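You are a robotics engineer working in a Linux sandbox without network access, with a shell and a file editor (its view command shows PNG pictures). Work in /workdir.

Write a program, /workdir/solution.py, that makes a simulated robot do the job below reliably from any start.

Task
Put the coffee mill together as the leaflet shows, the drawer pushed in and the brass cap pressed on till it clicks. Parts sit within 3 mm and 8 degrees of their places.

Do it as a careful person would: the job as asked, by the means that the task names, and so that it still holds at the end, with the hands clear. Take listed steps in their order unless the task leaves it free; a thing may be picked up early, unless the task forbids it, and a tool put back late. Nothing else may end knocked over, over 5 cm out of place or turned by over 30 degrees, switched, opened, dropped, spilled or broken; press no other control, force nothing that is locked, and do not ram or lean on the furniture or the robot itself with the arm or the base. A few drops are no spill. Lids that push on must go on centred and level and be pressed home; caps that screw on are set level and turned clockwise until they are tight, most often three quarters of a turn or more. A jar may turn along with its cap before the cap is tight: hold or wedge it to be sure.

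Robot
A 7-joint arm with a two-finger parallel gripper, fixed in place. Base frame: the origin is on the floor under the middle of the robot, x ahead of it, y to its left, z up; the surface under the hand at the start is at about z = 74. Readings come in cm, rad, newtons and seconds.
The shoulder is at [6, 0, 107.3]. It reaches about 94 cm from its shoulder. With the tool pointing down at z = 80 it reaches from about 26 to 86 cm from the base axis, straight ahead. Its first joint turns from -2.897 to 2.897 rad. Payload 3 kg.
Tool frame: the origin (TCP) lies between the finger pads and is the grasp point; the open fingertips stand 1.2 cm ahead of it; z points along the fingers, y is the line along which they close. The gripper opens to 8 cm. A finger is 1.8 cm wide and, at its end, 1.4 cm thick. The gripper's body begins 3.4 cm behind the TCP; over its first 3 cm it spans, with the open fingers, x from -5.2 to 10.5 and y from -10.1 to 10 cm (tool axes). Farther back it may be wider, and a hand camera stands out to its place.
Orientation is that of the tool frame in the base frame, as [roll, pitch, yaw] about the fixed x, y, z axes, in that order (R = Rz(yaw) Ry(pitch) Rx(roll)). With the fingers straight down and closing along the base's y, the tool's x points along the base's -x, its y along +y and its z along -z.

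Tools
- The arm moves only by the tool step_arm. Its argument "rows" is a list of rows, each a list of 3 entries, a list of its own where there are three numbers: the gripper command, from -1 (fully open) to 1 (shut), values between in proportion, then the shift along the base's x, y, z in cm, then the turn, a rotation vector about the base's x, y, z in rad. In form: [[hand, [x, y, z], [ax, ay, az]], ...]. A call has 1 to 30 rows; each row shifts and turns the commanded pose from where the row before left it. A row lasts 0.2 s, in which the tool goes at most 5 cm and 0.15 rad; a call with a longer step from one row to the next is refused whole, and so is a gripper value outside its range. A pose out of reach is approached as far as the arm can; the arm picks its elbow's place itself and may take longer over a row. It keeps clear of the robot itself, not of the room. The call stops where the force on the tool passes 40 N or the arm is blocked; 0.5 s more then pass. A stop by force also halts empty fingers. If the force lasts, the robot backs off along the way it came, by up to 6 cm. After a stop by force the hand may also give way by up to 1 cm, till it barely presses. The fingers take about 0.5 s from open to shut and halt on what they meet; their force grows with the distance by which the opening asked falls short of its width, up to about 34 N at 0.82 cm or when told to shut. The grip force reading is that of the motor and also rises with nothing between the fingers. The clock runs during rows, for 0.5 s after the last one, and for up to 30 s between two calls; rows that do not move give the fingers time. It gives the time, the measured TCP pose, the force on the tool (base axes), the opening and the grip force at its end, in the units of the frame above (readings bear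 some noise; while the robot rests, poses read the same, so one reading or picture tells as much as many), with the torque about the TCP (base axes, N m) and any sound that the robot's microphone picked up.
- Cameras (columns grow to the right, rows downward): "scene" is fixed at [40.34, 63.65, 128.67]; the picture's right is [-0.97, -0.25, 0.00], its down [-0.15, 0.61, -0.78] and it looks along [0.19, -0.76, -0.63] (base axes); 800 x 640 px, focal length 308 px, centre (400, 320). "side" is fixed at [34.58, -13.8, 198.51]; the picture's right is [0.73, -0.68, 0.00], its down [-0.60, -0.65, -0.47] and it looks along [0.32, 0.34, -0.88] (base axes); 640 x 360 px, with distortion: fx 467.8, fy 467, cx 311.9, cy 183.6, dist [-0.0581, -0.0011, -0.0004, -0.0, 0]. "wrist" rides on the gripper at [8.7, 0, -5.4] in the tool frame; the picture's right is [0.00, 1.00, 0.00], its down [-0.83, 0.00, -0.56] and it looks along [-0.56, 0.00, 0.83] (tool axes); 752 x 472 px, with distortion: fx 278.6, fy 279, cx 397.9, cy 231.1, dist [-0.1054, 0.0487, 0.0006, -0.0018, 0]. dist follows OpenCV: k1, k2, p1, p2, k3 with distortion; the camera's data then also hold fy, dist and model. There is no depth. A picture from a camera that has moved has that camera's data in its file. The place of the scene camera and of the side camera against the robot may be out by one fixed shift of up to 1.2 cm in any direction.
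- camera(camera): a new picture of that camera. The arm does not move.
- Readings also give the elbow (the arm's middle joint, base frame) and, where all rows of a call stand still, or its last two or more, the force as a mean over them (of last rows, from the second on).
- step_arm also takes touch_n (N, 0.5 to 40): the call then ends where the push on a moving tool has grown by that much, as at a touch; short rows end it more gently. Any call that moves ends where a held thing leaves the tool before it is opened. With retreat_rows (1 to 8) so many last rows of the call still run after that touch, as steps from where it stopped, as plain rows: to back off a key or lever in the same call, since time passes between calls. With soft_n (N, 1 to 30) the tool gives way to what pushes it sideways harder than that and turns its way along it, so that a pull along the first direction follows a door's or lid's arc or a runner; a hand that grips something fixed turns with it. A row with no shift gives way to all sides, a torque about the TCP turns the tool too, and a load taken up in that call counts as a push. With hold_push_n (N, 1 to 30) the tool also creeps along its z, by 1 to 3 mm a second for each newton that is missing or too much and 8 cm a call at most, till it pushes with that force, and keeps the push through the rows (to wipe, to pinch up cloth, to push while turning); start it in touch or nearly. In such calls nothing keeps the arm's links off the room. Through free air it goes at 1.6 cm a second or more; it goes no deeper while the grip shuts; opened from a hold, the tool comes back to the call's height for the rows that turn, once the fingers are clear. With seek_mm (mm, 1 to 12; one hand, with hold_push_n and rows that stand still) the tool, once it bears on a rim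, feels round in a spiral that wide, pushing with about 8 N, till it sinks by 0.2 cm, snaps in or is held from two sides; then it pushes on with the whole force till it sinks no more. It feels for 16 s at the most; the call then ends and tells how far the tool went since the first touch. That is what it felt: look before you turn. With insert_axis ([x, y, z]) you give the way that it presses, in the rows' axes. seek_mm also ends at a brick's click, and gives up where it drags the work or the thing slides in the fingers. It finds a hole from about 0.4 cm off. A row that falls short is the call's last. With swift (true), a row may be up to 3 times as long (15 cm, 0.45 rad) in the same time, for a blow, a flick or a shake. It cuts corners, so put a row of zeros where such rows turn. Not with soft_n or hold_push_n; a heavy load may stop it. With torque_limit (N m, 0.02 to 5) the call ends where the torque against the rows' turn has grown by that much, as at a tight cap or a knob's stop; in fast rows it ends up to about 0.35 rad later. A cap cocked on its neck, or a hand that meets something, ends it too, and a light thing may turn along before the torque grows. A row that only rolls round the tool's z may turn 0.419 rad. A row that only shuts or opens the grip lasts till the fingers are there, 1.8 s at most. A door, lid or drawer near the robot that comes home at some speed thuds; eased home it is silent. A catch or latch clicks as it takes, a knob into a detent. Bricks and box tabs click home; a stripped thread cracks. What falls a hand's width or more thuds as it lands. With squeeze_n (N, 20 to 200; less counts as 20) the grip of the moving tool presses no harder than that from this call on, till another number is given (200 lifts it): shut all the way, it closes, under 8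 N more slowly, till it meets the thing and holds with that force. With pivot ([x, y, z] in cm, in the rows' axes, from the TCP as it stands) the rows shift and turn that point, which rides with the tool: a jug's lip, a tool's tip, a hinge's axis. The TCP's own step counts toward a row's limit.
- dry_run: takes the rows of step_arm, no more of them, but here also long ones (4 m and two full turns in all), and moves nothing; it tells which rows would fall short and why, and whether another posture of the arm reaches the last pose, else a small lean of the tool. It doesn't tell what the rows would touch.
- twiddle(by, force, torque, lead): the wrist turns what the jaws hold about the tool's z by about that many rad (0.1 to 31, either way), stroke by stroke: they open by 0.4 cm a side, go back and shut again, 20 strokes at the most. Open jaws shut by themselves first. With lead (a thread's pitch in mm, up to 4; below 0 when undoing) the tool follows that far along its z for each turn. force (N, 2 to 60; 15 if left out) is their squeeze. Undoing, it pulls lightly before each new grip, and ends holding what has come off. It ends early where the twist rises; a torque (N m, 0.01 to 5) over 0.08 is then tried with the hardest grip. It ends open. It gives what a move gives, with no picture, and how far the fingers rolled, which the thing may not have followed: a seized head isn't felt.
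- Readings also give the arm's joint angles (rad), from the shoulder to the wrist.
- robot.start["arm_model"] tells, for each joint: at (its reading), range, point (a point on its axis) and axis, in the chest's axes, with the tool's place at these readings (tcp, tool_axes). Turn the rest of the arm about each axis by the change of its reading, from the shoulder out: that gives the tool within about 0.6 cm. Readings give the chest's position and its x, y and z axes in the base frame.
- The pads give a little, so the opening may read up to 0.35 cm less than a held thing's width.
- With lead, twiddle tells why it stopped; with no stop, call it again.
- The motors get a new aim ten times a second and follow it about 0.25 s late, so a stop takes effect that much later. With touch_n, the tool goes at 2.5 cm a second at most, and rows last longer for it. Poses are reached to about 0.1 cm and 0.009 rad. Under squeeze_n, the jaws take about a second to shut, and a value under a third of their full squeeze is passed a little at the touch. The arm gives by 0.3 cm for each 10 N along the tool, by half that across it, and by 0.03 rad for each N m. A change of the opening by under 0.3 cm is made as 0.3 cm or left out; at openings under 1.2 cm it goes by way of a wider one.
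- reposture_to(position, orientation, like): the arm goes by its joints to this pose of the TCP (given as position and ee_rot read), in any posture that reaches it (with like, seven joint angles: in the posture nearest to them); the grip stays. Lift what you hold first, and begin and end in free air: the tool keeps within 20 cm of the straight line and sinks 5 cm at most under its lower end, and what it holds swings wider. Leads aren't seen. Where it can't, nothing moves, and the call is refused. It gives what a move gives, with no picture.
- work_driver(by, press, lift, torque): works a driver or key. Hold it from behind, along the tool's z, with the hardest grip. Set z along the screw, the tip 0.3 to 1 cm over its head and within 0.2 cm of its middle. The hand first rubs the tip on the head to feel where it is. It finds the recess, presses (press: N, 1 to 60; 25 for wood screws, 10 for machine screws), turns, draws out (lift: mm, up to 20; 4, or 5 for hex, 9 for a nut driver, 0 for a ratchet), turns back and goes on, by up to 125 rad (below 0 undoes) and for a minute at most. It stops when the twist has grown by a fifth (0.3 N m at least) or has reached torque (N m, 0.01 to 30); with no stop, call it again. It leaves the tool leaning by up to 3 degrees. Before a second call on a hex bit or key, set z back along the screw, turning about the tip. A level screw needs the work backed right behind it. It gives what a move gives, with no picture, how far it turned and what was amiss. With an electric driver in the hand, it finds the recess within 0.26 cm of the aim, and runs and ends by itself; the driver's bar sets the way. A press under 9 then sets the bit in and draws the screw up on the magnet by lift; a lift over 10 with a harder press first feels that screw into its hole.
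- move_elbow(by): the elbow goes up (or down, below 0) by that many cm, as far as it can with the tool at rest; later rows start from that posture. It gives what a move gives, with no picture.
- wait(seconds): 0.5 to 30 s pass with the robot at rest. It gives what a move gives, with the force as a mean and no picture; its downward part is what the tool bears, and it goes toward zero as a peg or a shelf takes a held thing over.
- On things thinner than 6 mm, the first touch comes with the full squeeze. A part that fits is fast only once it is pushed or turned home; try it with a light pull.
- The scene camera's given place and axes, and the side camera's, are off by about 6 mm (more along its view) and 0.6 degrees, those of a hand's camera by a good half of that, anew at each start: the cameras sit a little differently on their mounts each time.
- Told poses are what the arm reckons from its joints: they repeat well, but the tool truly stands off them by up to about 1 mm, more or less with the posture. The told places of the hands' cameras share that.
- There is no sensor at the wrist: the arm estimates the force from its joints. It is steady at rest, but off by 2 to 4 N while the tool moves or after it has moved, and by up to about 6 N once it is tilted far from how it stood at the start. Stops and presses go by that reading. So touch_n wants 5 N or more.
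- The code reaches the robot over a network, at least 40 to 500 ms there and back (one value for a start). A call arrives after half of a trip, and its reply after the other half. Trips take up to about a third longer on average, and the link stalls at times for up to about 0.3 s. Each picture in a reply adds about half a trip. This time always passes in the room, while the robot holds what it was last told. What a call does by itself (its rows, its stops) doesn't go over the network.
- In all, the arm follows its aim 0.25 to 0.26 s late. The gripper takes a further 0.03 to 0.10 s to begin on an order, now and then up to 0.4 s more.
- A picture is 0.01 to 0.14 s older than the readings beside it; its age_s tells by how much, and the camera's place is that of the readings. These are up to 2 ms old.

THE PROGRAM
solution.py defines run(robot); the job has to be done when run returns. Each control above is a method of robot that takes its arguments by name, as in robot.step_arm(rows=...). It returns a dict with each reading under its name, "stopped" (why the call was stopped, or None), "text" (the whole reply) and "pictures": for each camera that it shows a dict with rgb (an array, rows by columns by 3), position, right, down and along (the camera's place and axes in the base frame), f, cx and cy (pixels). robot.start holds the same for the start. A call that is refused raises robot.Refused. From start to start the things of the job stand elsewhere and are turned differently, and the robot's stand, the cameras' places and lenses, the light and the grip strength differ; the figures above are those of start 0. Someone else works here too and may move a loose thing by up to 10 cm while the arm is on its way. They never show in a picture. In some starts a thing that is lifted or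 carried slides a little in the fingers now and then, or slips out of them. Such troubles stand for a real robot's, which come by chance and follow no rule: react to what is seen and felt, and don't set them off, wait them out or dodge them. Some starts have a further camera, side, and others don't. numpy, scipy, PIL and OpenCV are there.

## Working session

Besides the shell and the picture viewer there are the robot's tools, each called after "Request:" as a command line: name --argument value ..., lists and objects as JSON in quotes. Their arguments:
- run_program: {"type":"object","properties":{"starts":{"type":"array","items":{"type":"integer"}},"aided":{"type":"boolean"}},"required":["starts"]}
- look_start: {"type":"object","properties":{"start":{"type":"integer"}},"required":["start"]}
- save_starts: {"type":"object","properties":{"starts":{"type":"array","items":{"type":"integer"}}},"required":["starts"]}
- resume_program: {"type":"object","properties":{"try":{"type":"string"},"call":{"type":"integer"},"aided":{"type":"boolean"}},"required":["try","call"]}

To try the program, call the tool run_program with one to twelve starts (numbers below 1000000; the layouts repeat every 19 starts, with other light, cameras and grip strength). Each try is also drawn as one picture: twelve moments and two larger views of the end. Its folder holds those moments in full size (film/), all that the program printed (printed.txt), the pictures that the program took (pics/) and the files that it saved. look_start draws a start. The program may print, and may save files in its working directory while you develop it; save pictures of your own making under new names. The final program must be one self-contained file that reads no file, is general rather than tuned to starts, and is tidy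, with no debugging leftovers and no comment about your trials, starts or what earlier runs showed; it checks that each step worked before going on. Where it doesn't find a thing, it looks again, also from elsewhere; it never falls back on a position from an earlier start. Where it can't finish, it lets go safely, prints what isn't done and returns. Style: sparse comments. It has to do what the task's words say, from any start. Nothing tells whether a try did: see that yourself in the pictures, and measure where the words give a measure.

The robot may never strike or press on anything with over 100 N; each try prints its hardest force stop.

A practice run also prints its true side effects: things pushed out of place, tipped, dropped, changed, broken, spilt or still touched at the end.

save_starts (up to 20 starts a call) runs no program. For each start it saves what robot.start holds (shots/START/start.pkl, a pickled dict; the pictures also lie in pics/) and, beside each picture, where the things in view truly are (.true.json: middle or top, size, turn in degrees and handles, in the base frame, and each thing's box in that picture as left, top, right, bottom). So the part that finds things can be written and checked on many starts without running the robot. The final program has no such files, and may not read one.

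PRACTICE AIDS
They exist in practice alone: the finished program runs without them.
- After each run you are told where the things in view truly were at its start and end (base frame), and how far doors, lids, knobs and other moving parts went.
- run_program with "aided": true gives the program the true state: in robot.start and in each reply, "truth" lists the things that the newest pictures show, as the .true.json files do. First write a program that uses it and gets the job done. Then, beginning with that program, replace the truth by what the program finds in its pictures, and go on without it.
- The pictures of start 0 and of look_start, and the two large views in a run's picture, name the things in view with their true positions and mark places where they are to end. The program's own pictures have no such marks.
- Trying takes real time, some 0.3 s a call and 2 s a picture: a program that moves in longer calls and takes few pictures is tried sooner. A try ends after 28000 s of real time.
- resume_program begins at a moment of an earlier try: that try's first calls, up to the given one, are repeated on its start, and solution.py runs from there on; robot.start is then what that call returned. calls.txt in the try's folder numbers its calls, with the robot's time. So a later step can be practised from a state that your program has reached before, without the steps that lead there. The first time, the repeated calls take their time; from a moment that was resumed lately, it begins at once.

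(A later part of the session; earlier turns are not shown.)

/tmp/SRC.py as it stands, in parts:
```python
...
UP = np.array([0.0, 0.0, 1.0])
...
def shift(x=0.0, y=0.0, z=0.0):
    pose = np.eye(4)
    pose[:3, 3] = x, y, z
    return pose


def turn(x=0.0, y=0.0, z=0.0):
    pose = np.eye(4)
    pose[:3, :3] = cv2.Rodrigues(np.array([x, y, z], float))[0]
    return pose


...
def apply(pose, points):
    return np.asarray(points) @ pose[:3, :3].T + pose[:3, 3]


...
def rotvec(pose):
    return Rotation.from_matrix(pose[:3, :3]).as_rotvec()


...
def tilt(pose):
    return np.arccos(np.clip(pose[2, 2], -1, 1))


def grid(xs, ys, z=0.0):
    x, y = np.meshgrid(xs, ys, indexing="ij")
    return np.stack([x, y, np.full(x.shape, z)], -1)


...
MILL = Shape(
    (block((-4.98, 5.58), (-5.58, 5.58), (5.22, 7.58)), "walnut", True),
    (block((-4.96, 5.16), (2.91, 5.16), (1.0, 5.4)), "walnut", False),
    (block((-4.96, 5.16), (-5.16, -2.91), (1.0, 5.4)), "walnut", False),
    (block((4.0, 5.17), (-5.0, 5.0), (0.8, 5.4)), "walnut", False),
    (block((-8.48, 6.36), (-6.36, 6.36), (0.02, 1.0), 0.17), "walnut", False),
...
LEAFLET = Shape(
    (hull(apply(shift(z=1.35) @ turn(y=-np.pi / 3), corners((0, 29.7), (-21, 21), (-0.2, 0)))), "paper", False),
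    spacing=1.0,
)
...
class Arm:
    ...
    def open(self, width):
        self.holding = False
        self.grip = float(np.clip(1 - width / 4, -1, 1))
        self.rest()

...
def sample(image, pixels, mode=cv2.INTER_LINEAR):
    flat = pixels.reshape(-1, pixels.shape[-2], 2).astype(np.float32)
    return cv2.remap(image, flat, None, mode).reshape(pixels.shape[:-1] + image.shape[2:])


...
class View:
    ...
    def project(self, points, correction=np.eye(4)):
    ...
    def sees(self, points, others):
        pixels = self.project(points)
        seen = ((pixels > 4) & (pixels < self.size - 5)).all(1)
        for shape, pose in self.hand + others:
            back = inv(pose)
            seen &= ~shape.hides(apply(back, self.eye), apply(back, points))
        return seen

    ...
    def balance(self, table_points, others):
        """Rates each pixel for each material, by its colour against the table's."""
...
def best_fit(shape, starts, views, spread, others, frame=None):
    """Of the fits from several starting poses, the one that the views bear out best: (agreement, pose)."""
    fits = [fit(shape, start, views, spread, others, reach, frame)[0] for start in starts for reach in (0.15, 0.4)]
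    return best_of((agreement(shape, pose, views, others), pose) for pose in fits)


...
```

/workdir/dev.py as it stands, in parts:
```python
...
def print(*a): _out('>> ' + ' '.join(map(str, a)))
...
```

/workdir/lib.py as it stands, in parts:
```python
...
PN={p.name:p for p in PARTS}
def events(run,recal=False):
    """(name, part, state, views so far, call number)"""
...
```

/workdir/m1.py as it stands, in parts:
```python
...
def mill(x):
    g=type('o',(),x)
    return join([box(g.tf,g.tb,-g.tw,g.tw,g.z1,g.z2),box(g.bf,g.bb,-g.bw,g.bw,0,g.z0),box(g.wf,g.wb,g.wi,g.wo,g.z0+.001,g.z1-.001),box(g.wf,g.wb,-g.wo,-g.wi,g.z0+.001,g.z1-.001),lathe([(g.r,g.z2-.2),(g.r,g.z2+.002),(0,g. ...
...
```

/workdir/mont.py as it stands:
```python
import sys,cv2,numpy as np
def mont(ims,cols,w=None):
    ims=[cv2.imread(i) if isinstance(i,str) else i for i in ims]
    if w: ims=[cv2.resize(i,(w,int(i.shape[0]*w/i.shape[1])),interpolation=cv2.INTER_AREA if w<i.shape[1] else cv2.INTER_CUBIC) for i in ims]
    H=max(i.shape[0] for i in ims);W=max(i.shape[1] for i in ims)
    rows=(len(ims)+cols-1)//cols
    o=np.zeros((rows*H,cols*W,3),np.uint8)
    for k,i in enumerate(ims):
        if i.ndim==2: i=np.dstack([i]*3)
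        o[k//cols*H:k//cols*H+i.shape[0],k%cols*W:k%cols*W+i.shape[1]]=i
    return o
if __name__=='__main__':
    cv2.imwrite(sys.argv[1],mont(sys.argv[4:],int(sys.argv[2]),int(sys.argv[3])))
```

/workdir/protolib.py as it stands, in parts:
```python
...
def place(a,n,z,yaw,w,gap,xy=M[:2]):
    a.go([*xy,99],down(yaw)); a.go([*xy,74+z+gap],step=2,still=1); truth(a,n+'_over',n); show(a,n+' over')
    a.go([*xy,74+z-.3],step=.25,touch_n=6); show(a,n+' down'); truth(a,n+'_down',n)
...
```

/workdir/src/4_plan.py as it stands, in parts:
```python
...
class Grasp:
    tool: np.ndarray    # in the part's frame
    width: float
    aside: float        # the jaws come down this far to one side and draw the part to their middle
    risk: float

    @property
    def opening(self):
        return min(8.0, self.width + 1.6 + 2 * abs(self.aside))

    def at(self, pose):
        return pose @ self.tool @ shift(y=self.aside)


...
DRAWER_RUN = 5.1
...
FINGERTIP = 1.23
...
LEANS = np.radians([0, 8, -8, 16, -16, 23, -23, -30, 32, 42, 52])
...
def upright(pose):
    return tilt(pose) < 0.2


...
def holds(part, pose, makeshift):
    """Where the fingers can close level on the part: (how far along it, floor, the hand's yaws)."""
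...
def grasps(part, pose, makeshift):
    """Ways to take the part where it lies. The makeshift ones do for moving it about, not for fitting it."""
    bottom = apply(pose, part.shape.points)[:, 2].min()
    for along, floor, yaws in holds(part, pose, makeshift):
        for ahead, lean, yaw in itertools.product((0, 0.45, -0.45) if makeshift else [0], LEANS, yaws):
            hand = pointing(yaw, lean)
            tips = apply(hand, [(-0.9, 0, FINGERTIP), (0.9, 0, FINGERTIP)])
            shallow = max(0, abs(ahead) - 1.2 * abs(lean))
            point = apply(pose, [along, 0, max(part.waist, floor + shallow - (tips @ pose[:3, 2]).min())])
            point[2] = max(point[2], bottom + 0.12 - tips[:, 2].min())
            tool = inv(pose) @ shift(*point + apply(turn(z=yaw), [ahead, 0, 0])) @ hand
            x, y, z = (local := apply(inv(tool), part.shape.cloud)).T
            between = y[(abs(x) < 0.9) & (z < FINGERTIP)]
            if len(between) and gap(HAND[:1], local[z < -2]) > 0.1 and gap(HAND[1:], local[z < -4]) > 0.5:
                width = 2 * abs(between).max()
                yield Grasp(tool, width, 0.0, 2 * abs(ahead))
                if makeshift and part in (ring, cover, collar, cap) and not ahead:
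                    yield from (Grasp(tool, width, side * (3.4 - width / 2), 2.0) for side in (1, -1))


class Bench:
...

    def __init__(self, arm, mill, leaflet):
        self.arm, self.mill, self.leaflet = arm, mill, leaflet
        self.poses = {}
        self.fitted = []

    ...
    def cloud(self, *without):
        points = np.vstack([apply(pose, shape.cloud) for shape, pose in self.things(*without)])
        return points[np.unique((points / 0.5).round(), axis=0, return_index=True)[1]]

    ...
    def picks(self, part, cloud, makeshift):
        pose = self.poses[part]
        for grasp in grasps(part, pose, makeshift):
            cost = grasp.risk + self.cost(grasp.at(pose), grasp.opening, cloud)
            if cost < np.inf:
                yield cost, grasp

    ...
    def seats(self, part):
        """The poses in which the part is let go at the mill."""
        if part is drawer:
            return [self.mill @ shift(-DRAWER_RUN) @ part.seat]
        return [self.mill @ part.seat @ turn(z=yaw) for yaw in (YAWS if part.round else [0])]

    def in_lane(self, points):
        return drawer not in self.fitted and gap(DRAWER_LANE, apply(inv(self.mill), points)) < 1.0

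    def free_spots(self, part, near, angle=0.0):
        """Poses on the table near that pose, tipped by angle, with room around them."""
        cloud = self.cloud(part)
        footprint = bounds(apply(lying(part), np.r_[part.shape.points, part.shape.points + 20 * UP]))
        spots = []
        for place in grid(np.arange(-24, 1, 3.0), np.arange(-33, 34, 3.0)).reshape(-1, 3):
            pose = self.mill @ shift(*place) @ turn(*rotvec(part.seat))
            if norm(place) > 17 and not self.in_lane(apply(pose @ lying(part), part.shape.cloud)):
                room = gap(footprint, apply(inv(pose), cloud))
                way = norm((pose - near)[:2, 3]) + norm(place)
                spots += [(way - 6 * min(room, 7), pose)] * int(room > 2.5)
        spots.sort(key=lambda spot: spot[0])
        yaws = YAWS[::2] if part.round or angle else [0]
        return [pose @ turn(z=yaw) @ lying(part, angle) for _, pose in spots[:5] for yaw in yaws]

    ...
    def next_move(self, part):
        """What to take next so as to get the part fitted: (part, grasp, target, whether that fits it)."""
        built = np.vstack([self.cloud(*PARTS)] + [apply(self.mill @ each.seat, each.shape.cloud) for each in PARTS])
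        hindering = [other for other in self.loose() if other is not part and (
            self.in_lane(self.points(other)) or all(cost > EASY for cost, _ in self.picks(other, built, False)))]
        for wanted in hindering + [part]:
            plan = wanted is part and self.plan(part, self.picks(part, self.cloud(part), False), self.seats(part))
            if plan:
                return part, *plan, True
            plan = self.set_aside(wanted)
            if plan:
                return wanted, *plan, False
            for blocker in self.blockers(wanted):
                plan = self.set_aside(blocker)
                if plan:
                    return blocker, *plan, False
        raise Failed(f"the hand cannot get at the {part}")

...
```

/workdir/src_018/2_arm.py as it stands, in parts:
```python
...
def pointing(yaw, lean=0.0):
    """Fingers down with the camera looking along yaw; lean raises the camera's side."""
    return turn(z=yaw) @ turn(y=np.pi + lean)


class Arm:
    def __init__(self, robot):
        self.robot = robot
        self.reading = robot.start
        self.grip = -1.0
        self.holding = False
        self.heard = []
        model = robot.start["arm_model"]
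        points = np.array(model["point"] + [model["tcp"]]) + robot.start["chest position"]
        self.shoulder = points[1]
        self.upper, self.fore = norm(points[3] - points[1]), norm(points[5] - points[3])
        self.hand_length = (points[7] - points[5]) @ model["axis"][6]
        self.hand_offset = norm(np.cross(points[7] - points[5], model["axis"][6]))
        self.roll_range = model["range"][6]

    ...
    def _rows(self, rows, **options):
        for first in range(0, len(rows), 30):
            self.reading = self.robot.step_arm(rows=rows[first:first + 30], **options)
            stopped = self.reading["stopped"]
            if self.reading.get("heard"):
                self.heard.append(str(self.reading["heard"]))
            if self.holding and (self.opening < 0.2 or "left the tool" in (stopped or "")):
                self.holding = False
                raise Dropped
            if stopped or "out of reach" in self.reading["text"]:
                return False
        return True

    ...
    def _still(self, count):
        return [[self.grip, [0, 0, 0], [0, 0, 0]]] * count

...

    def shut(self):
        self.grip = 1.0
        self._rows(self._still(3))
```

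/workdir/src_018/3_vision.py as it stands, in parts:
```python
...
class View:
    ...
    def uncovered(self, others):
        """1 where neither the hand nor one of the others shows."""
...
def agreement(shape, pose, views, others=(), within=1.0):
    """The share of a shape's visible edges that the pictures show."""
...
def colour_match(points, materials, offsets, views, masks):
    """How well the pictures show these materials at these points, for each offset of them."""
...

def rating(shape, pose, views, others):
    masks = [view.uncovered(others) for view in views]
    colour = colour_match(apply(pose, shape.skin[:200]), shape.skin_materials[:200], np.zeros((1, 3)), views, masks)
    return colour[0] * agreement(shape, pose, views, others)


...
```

```bash
cd /workdir && cat > tcol.py <<'E'
from lib import *
def colouring(shape, pose, views, others):
    points, materials = apply(pose, shape.skin[:300]), shape.skin_materials[:300]
    lifted = apply(pose, (shape.skin + 0.05 * shape.skin_normals)[:300])
    votes = [np.zeros(2)]
    for view in views:
        seen = view.sees(lifted, others + [(shape, pose)])
        for material in set(materials[seen]) - {""}:
            votes.append(sample(view.likeness[material], view.project(points[seen & (materials == material)])))
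    return np.concatenate(votes).mean()
rng=np.random.default_rng(0);rows=[]
for d in sorted(glob.glob('runs/019*')+glob.glob('runs/020*')):
    run=d[5:];ev=events(run);V=ev[-1][3];seenp=set()
    for i,v in enumerate(V):
        if not v.where.startswith('picture<look<pick'): continue
        st=[e for e in ev if e[4]<v.n][-1][2]
        nxt=next((e for e in ev if e[4]>=v.n and e[0]=='pick'),None)
        if nxt is None: continue
        low=V[i-1].where.startswith('picture<look<pick') and v.n-V[i-1].n<5
        if (nxt[1],low) in seenp: continue
        seenp.add((nxt[1],low))
        M=st['mill'];bare=apply(M, grid(np.arange(-28, 15, 1.5), np.arange(-44, 44, 1.5)).reshape(-1, 3))
        things=lambda *w:[(MILL,M),(LEAFLET,st['leaflet'])]+[(PN[k].shape,T) for k,T in st['poses'].items() if k not in w]
        v.balance(bare,things())
        for k,T in st['poses'].items():
            if k in st['fitted'] or low and k!=nxt[1]: continue
            p=PN[k]
            if k!=nxt[1] and not(norm(T[:3,3]-v.eye)<38 and v.sees(apply(T,p.shape.cloud)[::5],things(k)).mean()>.8): continue
            out=[]
            a=rng.uniform(0,6.28)
            for TT in (T,shift(5*np.cos(a),5*np.sin(a))@T):
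                s,P=best_fit(p.shape,[TT],[v],(.4,.4,0,0,0,0 if p.round else .1),things(k))
                out+=[s,colouring(p.shape,P,[v],things(k))]
            rows.append((run,v.n,k,'low' if low else 'tgt' if k==nxt[1] else 'oth',*out))
pickle.dump(rows,open('v/tcol.pkl','wb'))
for kind in ('tgt','low','oth'):
  for k in PN:
    R=np.array([r[4:] for r in rows if r[2]==k and r[3]==kind])
    if len(R): print(kind,k[:6].ljust(6),len(R),'agr',np.percentile(R[:,0],[0,10,50]).round(2),'col',np.percentile(R[:,1],[0,10,50]).round(2),'| absent agr',np.percentile(R[:,2],[50,90,100]).round(2),'col',np.percentile(R[:,3],[50,90,100]).round(2),'prod',np.percentile(R[:,0]*R[:,1],[0,10]).round(2),np.percentile(R[:,2]*R[:,3],[90,100]).round(2))
E
time python tcol.py
```

```text
tgt drawer 13 agr [0.86 0.89 0.93] col [0.71 0.75 0.82] | absent agr [0.11 0.18 0.3 ] col [0.31 0.4  0.47] prod [0.64 0.69] [0.06 0.07]
tgt ring b 13 agr [0.83 0.85 0.88] col [0.41 0.55 0.76] | absent agr [0.05 0.22 0.33] col [0.12 0.29 0.31] prod [0.35 0.47] [0.06 0.1 ]
tgt burr s 12 agr [0.66 0.68 0.78] col [0.35 0.39 0.56] | absent agr [0.05 0.16 0.21] col [0.02 0.06 0.3 ] prod [0.26 0.3 ] [0.01 0.06]
tgt hopper 11 agr [0.79 0.83 0.88] col [0.71 0.72 0.82] | absent agr [0.11 0.18 0.24] col [0.16 0.19 0.19] prod [0.59 0.64] [0.03 0.04]
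tgt cover  11 agr [0.73 0.75 0.84] col [0.53 0.62 0.67] | absent agr [0.06 0.18 0.18] col [0.09 0.11 0.12] prod [0.4  0.46] [0.02 0.02]
tgt collar 10 agr [0.65 0.69 0.74] col [0.48 0.49 0.66] | absent agr [0.02 0.07 0.07] col [0.   0.   0.01] prod [0.35 0.36] [0. 0.]
tgt crank  10 agr [0.7  0.75 0.81] col [0.52 0.61 0.7 ] | absent agr [0.08 0.15 0.17] col [0.03 0.14 0.18] prod [0.41 0.48] [0.01 0.02]
tgt cap    8 agr [0.79 0.81 0.87] col [0.58 0.61 0.65] | absent agr [0.01 0.2  0.31] col [0.   0.01 0.03] prod [0.51 0.52] [0.   0.01]
low drawer 13 agr [0.76 0.81 0.84] col [0.65 0.68 0.8 ] | absent agr [0.16 0.25 0.32] col [0.28 0.37 0.43] prod [0.51 0.55] [0.07 0.09]
low ring b 12 agr [0.57 0.65 0.82] col [0.01 0.12 0.69] | absent agr [0.14 0.21 0.26] col [0.27 0.64 0.68] prod [0.01 0.09] [0.11 0.15]
low burr s 12 agr [0.57 0.65 0.71] col [0.36 0.37 0.39] | absent agr [0.05 0.14 0.34] col [0.03 0.08 0.17] prod [0.22 0.25] [0.01 0.06]
low hopper 11 agr [0.72 0.81 0.94] col [0.69 0.72 0.84] | absent agr [0.14 0.2  0.2 ] col [0.44 0.64 0.65] prod [0.52 0.56] [0.1  0.11]
low cover  11 agr [0.7  0.71 0.79] col [0.43 0.63 0.66] | absent agr [0.08 0.14 0.15] col [0.04 0.09 0.14] prod [0.3  0.44] [0.01 0.02]
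low collar 10 agr [0.41 0.51 0.62] col [0.33 0.39 0.47] | absent agr [0.08 0.17 0.26] col [0.04 0.07 0.09] prod [0.17 0.2 ] [0.01 0.01]
low crank  10 agr [0.45 0.52 0.7 ] col [0.35 0.44 0.56] | absent agr [0.05 0.16 0.22] col [0.06 0.12 0.13] prod [0.24 0.24] [0.01 0.02]
low cap    8 agr [0.81 0.87 0.92] col [0.57 0.62 0.7 ] | absent agr [0.07 0.19 0.24] col [0.   0.01 0.03] prod [0.46 0.54] [0.   0.01]
oth drawer 1 agr [0.92 0.92 0.92] col [0.84 0.84 0.84] | absent agr [0.11 0.11 0.11] col [0.18 0.18 0.18] prod [0.77 0.77] [0.02 0.02]
oth ring b 6 agr [0.76 0.77 0.82] col [0.45 0.54 0.67] | absent agr [0.13 0.34 0.41] col [0.28 0.49 0.58] prod [0.35 0.44] [0.13 0.15]
oth burr s 7 agr [0.66 0.74 0.81] col [0.28 0.46 0.68] | absent agr [0.14 0.18 0.22] col [0.18 0.31 0.4 ] prod [0.19 0.35] [0.06 0.09]
oth hopper 5 agr [0.66 0.66 0.82] col [0.62 0.64 0.72] | absent agr [0.2  0.23 0.23] col [0.12 0.32 0.34] prod [0.49 0.5 ] [0.07 0.08]
oth cover  6 agr [0.74 0.76 0.8 ] col [0.59 0.61 0.66] | absent agr [0.11 0.23 0.26] col [0.08 0.17 0.23] prod [0.48 0.48] [0.03 0.05]
oth collar 13 agr [0.7  0.72 0.83] col [0.48 0.6  0.65] | absent agr [0.14 0.2  0.44] col [0.   0.03 0.12] prod [0.42 0.45] [0.01 0.02]
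oth crank  12 agr [0.67 0.72 0.75] col [0.54 0.55 0.69] | absent agr [0.04 0.13 0.14] col [0.01 0.04 0.07] prod [0.39 0.4 ] [0.   0.01]
oth cap    29 agr [0.81 0.83 0.87] col [0.41 0.49 0.58] | absent agr [0.05 0.23 0.52] col [0.   0.   0.21] prod [0.35 0.4 ] [0.   0.05]
real	0m51.073s
user	0m52.090s
sys	0m2.239s
```

```bash
cd /workdir && cp -r src src_021 && python - <<'E'
import re
def sub(f,a,b,n=1):
    s=open(f).read(); assert s.count(a)>=1,(f,a); open(f,'w').write(s.replace(a,b,n))
# arm
sub('src/2_arm.py','''    def shut(self):
        self.grip = 1.0
        self._rows(self._still(3))
''','''    def shut(self, width):
        """Closes gently on a thing; True if it is about that wide."""
        closing = [[1 - step / 4, [0, 0, 0], [0, 0, 0]] for step in np.arange(self.opening - 0.6, width - 0.5, -0.6)]
        self.grip = 1.0
        self._rows(closing + self._still(3))
        return self.opening > 0.3 and -0.6 < self.opening - width < 0.45
''')
sub('src/2_arm.py','''    @property
    def force(self):
        return np.array(self.reading.get("mean force", self.reading["contact_force"]))

''','')
sub('src/2_arm.py','''            if self.reading.get("heard"):
                self.heard.append(str(self.reading["heard"]))
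''','''            self.clicked |= any(sound in str(self.reading.get("heard")) for sound in ("snap", "click"))
''')
sub('src/2_arm.py','self.heard = []','self.clicked = False')
# vision
sub('src/3_vision.py','''def rating(shape, pose, views, others):
    masks = [view.uncovered(others) for view in views]
    colour = colour_match(apply(pose, shape.skin[:200]), shape.skin_materials[:200], np.zeros((1, 3)), views, masks)
    return colour[0] * agreement(shape, pose, views, others)
''','''def colouring(shape, pose, views, others):
    """How well the visible part of a shape shows each of its colours."""
    points, materials = apply(pose, (shape.skin + 0.05 * shape.skin_normals)[:300]), shape.skin_materials[:300]
    votes, counts = np.zeros((2, len(points)))
    for view in views:
        seen, pixels = view.sees(points, others + [(shape, pose)]), view.project(points)
        for material in set(materials) - {""}:
            chosen = seen & (materials == material)
            votes += chosen * sample(view.likeness[material], pixels)
            counts += chosen
    groups = [materials == material for material in set(materials[counts > 0])]
    shares = [(votes[group].sum() / (counts[group].sum() + 2))**(counts[group].sum() / counts.sum()) for group in groups]
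    return np.prod(shares or 0.0)


def rating(shape, pose, views, others):
    return colouring(shape, pose, views, others) * agreement(shape, pose, views, others)
''')
# plan
sub('src/4_plan.py','''    for along, floor, yaws in holds(part, pose, makeshift):
        for ahead, lean, yaw in itertools.product((0, 0.45, -0.45) if makeshift else [0], LEANS, yaws):
            hand = pointing(yaw, lean)
            tips = apply(hand, [(-0.9, 0, FINGERTIP), (0.9, 0, FINGERTIP)])
            shallow = max(0, abs(ahead) - 1.2 * abs(lean))
''','''    manners = [(0.0, 0.0, lean) for lean in LEANS]
    if makeshift:
        manners += itertools.product((0.45, -0.45), [0.0], LEANS)
    if makeshift and part in (collar, cap):
        manners += itertools.product((0.0, 0.45, -0.45), [part.waist - part.floor], np.radians(np.arange(-12, 17, 4)))
    for along, floor, yaws in holds(part, pose, makeshift):
        for (ahead, shallow, lean), yaw in itertools.product(manners, yaws):
            hand = pointing(yaw, lean)
            tips = apply(hand, [(-0.9, 0, FINGERTIP), (0.9, 0, FINGERTIP)])
''')
sub('src/4_plan.py','''                width = 2 * abs(between).max()
                yield Grasp(tool, width, 0.0, 2 * abs(ahead))
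                if makeshift and part in (ring, cover, collar, cap) and not ahead:
                    yield from (Grasp(tool, width, side * (3.4 - width / 2), 2.0) for side in (1, -1))
''','''                width, risk = 2 * abs(between).max(), 2 * (abs(ahead) + shallow)
                yield Grasp(tool, width, 0.0, risk)
                if makeshift and part in (ring, cover, collar, cap):
                    yield from (Grasp(tool, width, side * (3.4 - width / 2), risk + 2) for side in (1, -1))
''')
sub('src/4_plan.py','''    def __init__(self, arm, mill, leaflet):
        self.arm, self.mill, self.leaflet = arm, mill, leaflet
''','''    def __init__(self, arm, mill, leaflet, places):
        self.arm, self.mill, self.leaflet = arm, mill, leaflet
        self.places = [place for place in apply(inv(mill), places) if -22 < place[0] < 3 and 17 < norm(place) < 40]
''')
sub('src/4_plan.py','''        for place in grid(np.arange(-24, 1, 3.0), np.arange(-33, 34, 3.0)).reshape(-1, 3):
''','''        for place in self.places:
''')
sub('src/4_plan.py','if norm(place) > 17 and not self.in_lane','if not self.in_lane')
sub('src/4_plan.py','''            plan = wanted is part and self.plan(part, self.picks(part, self.cloud(part), False), self.seats(part))
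            if plan:
                return part, *plan, True
''','''            if wanted is part and upright(self.poses[part]):
                plan = self.plan(part, self.picks(part, self.cloud(part), False), self.seats(part))
                if plan:
                    return part, *plan, True
''')
sub('src/4_plan.py','''    def in_lane(self, points):''','''    def at_seat(self, part):
        error, middle = inv(self.mill @ part.seat) @ self.poses[part], part.shape.middle
        return norm(apply(error, middle) - middle) < 0.4 and (tilt(error) if part.round else norm(rotvec(error))) < 0.14

    def short_of_seat(self, part):
        """Poses on the part's way into the mill."""
        out, run = (-self.mill[:3, 0], DRAWER_RUN + 2) if part is drawer else (UP, part.entry + 0.3)
        return [shift(*way * out) @ self.mill @ part.seat @ turn(z=yaw)
                for way in np.arange(0, run, 0.5) for yaw in (np.arange(-0.6, 0.7, 0.15) if part is crank else [0])]

    def in_lane(self, points):''')
E
cat tdet.py
```

```text
from lib import *
import time
res={}
for s in map(int,sys.argv[1:]):
    t0=time.time()
    log,M,mount,V,tr=survey(s)
    area=apply(M,grid(np.arange(-40,30,.5),np.arange(-54,54,.5)))
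    others=[(MILL,M)]
    for v in V: v.balance(area[36:-30:3,20:-20:3].reshape(-1,3),others)
    L=find_leaflet(M,V)
    print(s,'leaflet',round(agreement(LEAFLET,L,V,others),2),(inv(M)@L)[:2,3].round(1),round(np.degrees(heading((inv(M)@L)[:,0])),1),end=' ')
    others.append((LEAFLET,L));top=table_top(area,V,others);print(np.flatnonzero(top.any(1))[0]/2-40,end=' ')
    for name in ('copper cover','mill drawer','brass hopper','ring burr','crank','black collar','brass cap','burr shaft'):
        sh=SH[name]
        poses=[turn(z=a)@shift(*-sh.middle*[1,1,0]) for a in (np.arange(24)*np.pi/12 if name in('crank','mill drawer') else [0])]
        r,T=search(sh,poses,area,top,V,others)
        e=inv(truepose(tr[name]))@T if name in tr and T is not None else np.eye(4)*np.nan
        bad=not norm(e[:2,3])<.4
        print(name.split()[-1][:4],round(r,2),f'BAD{e[:2,3].round(1)}' if bad else '',end='')
        if T is not None: others.append((sh,T))
    print(round(time.time()-t0,1),flush=True)
    pickle.dump((M,L,{n:truepose(t) for n,t in tr.items()}),open(f'v/lay{s}.pkl','wb'))
```

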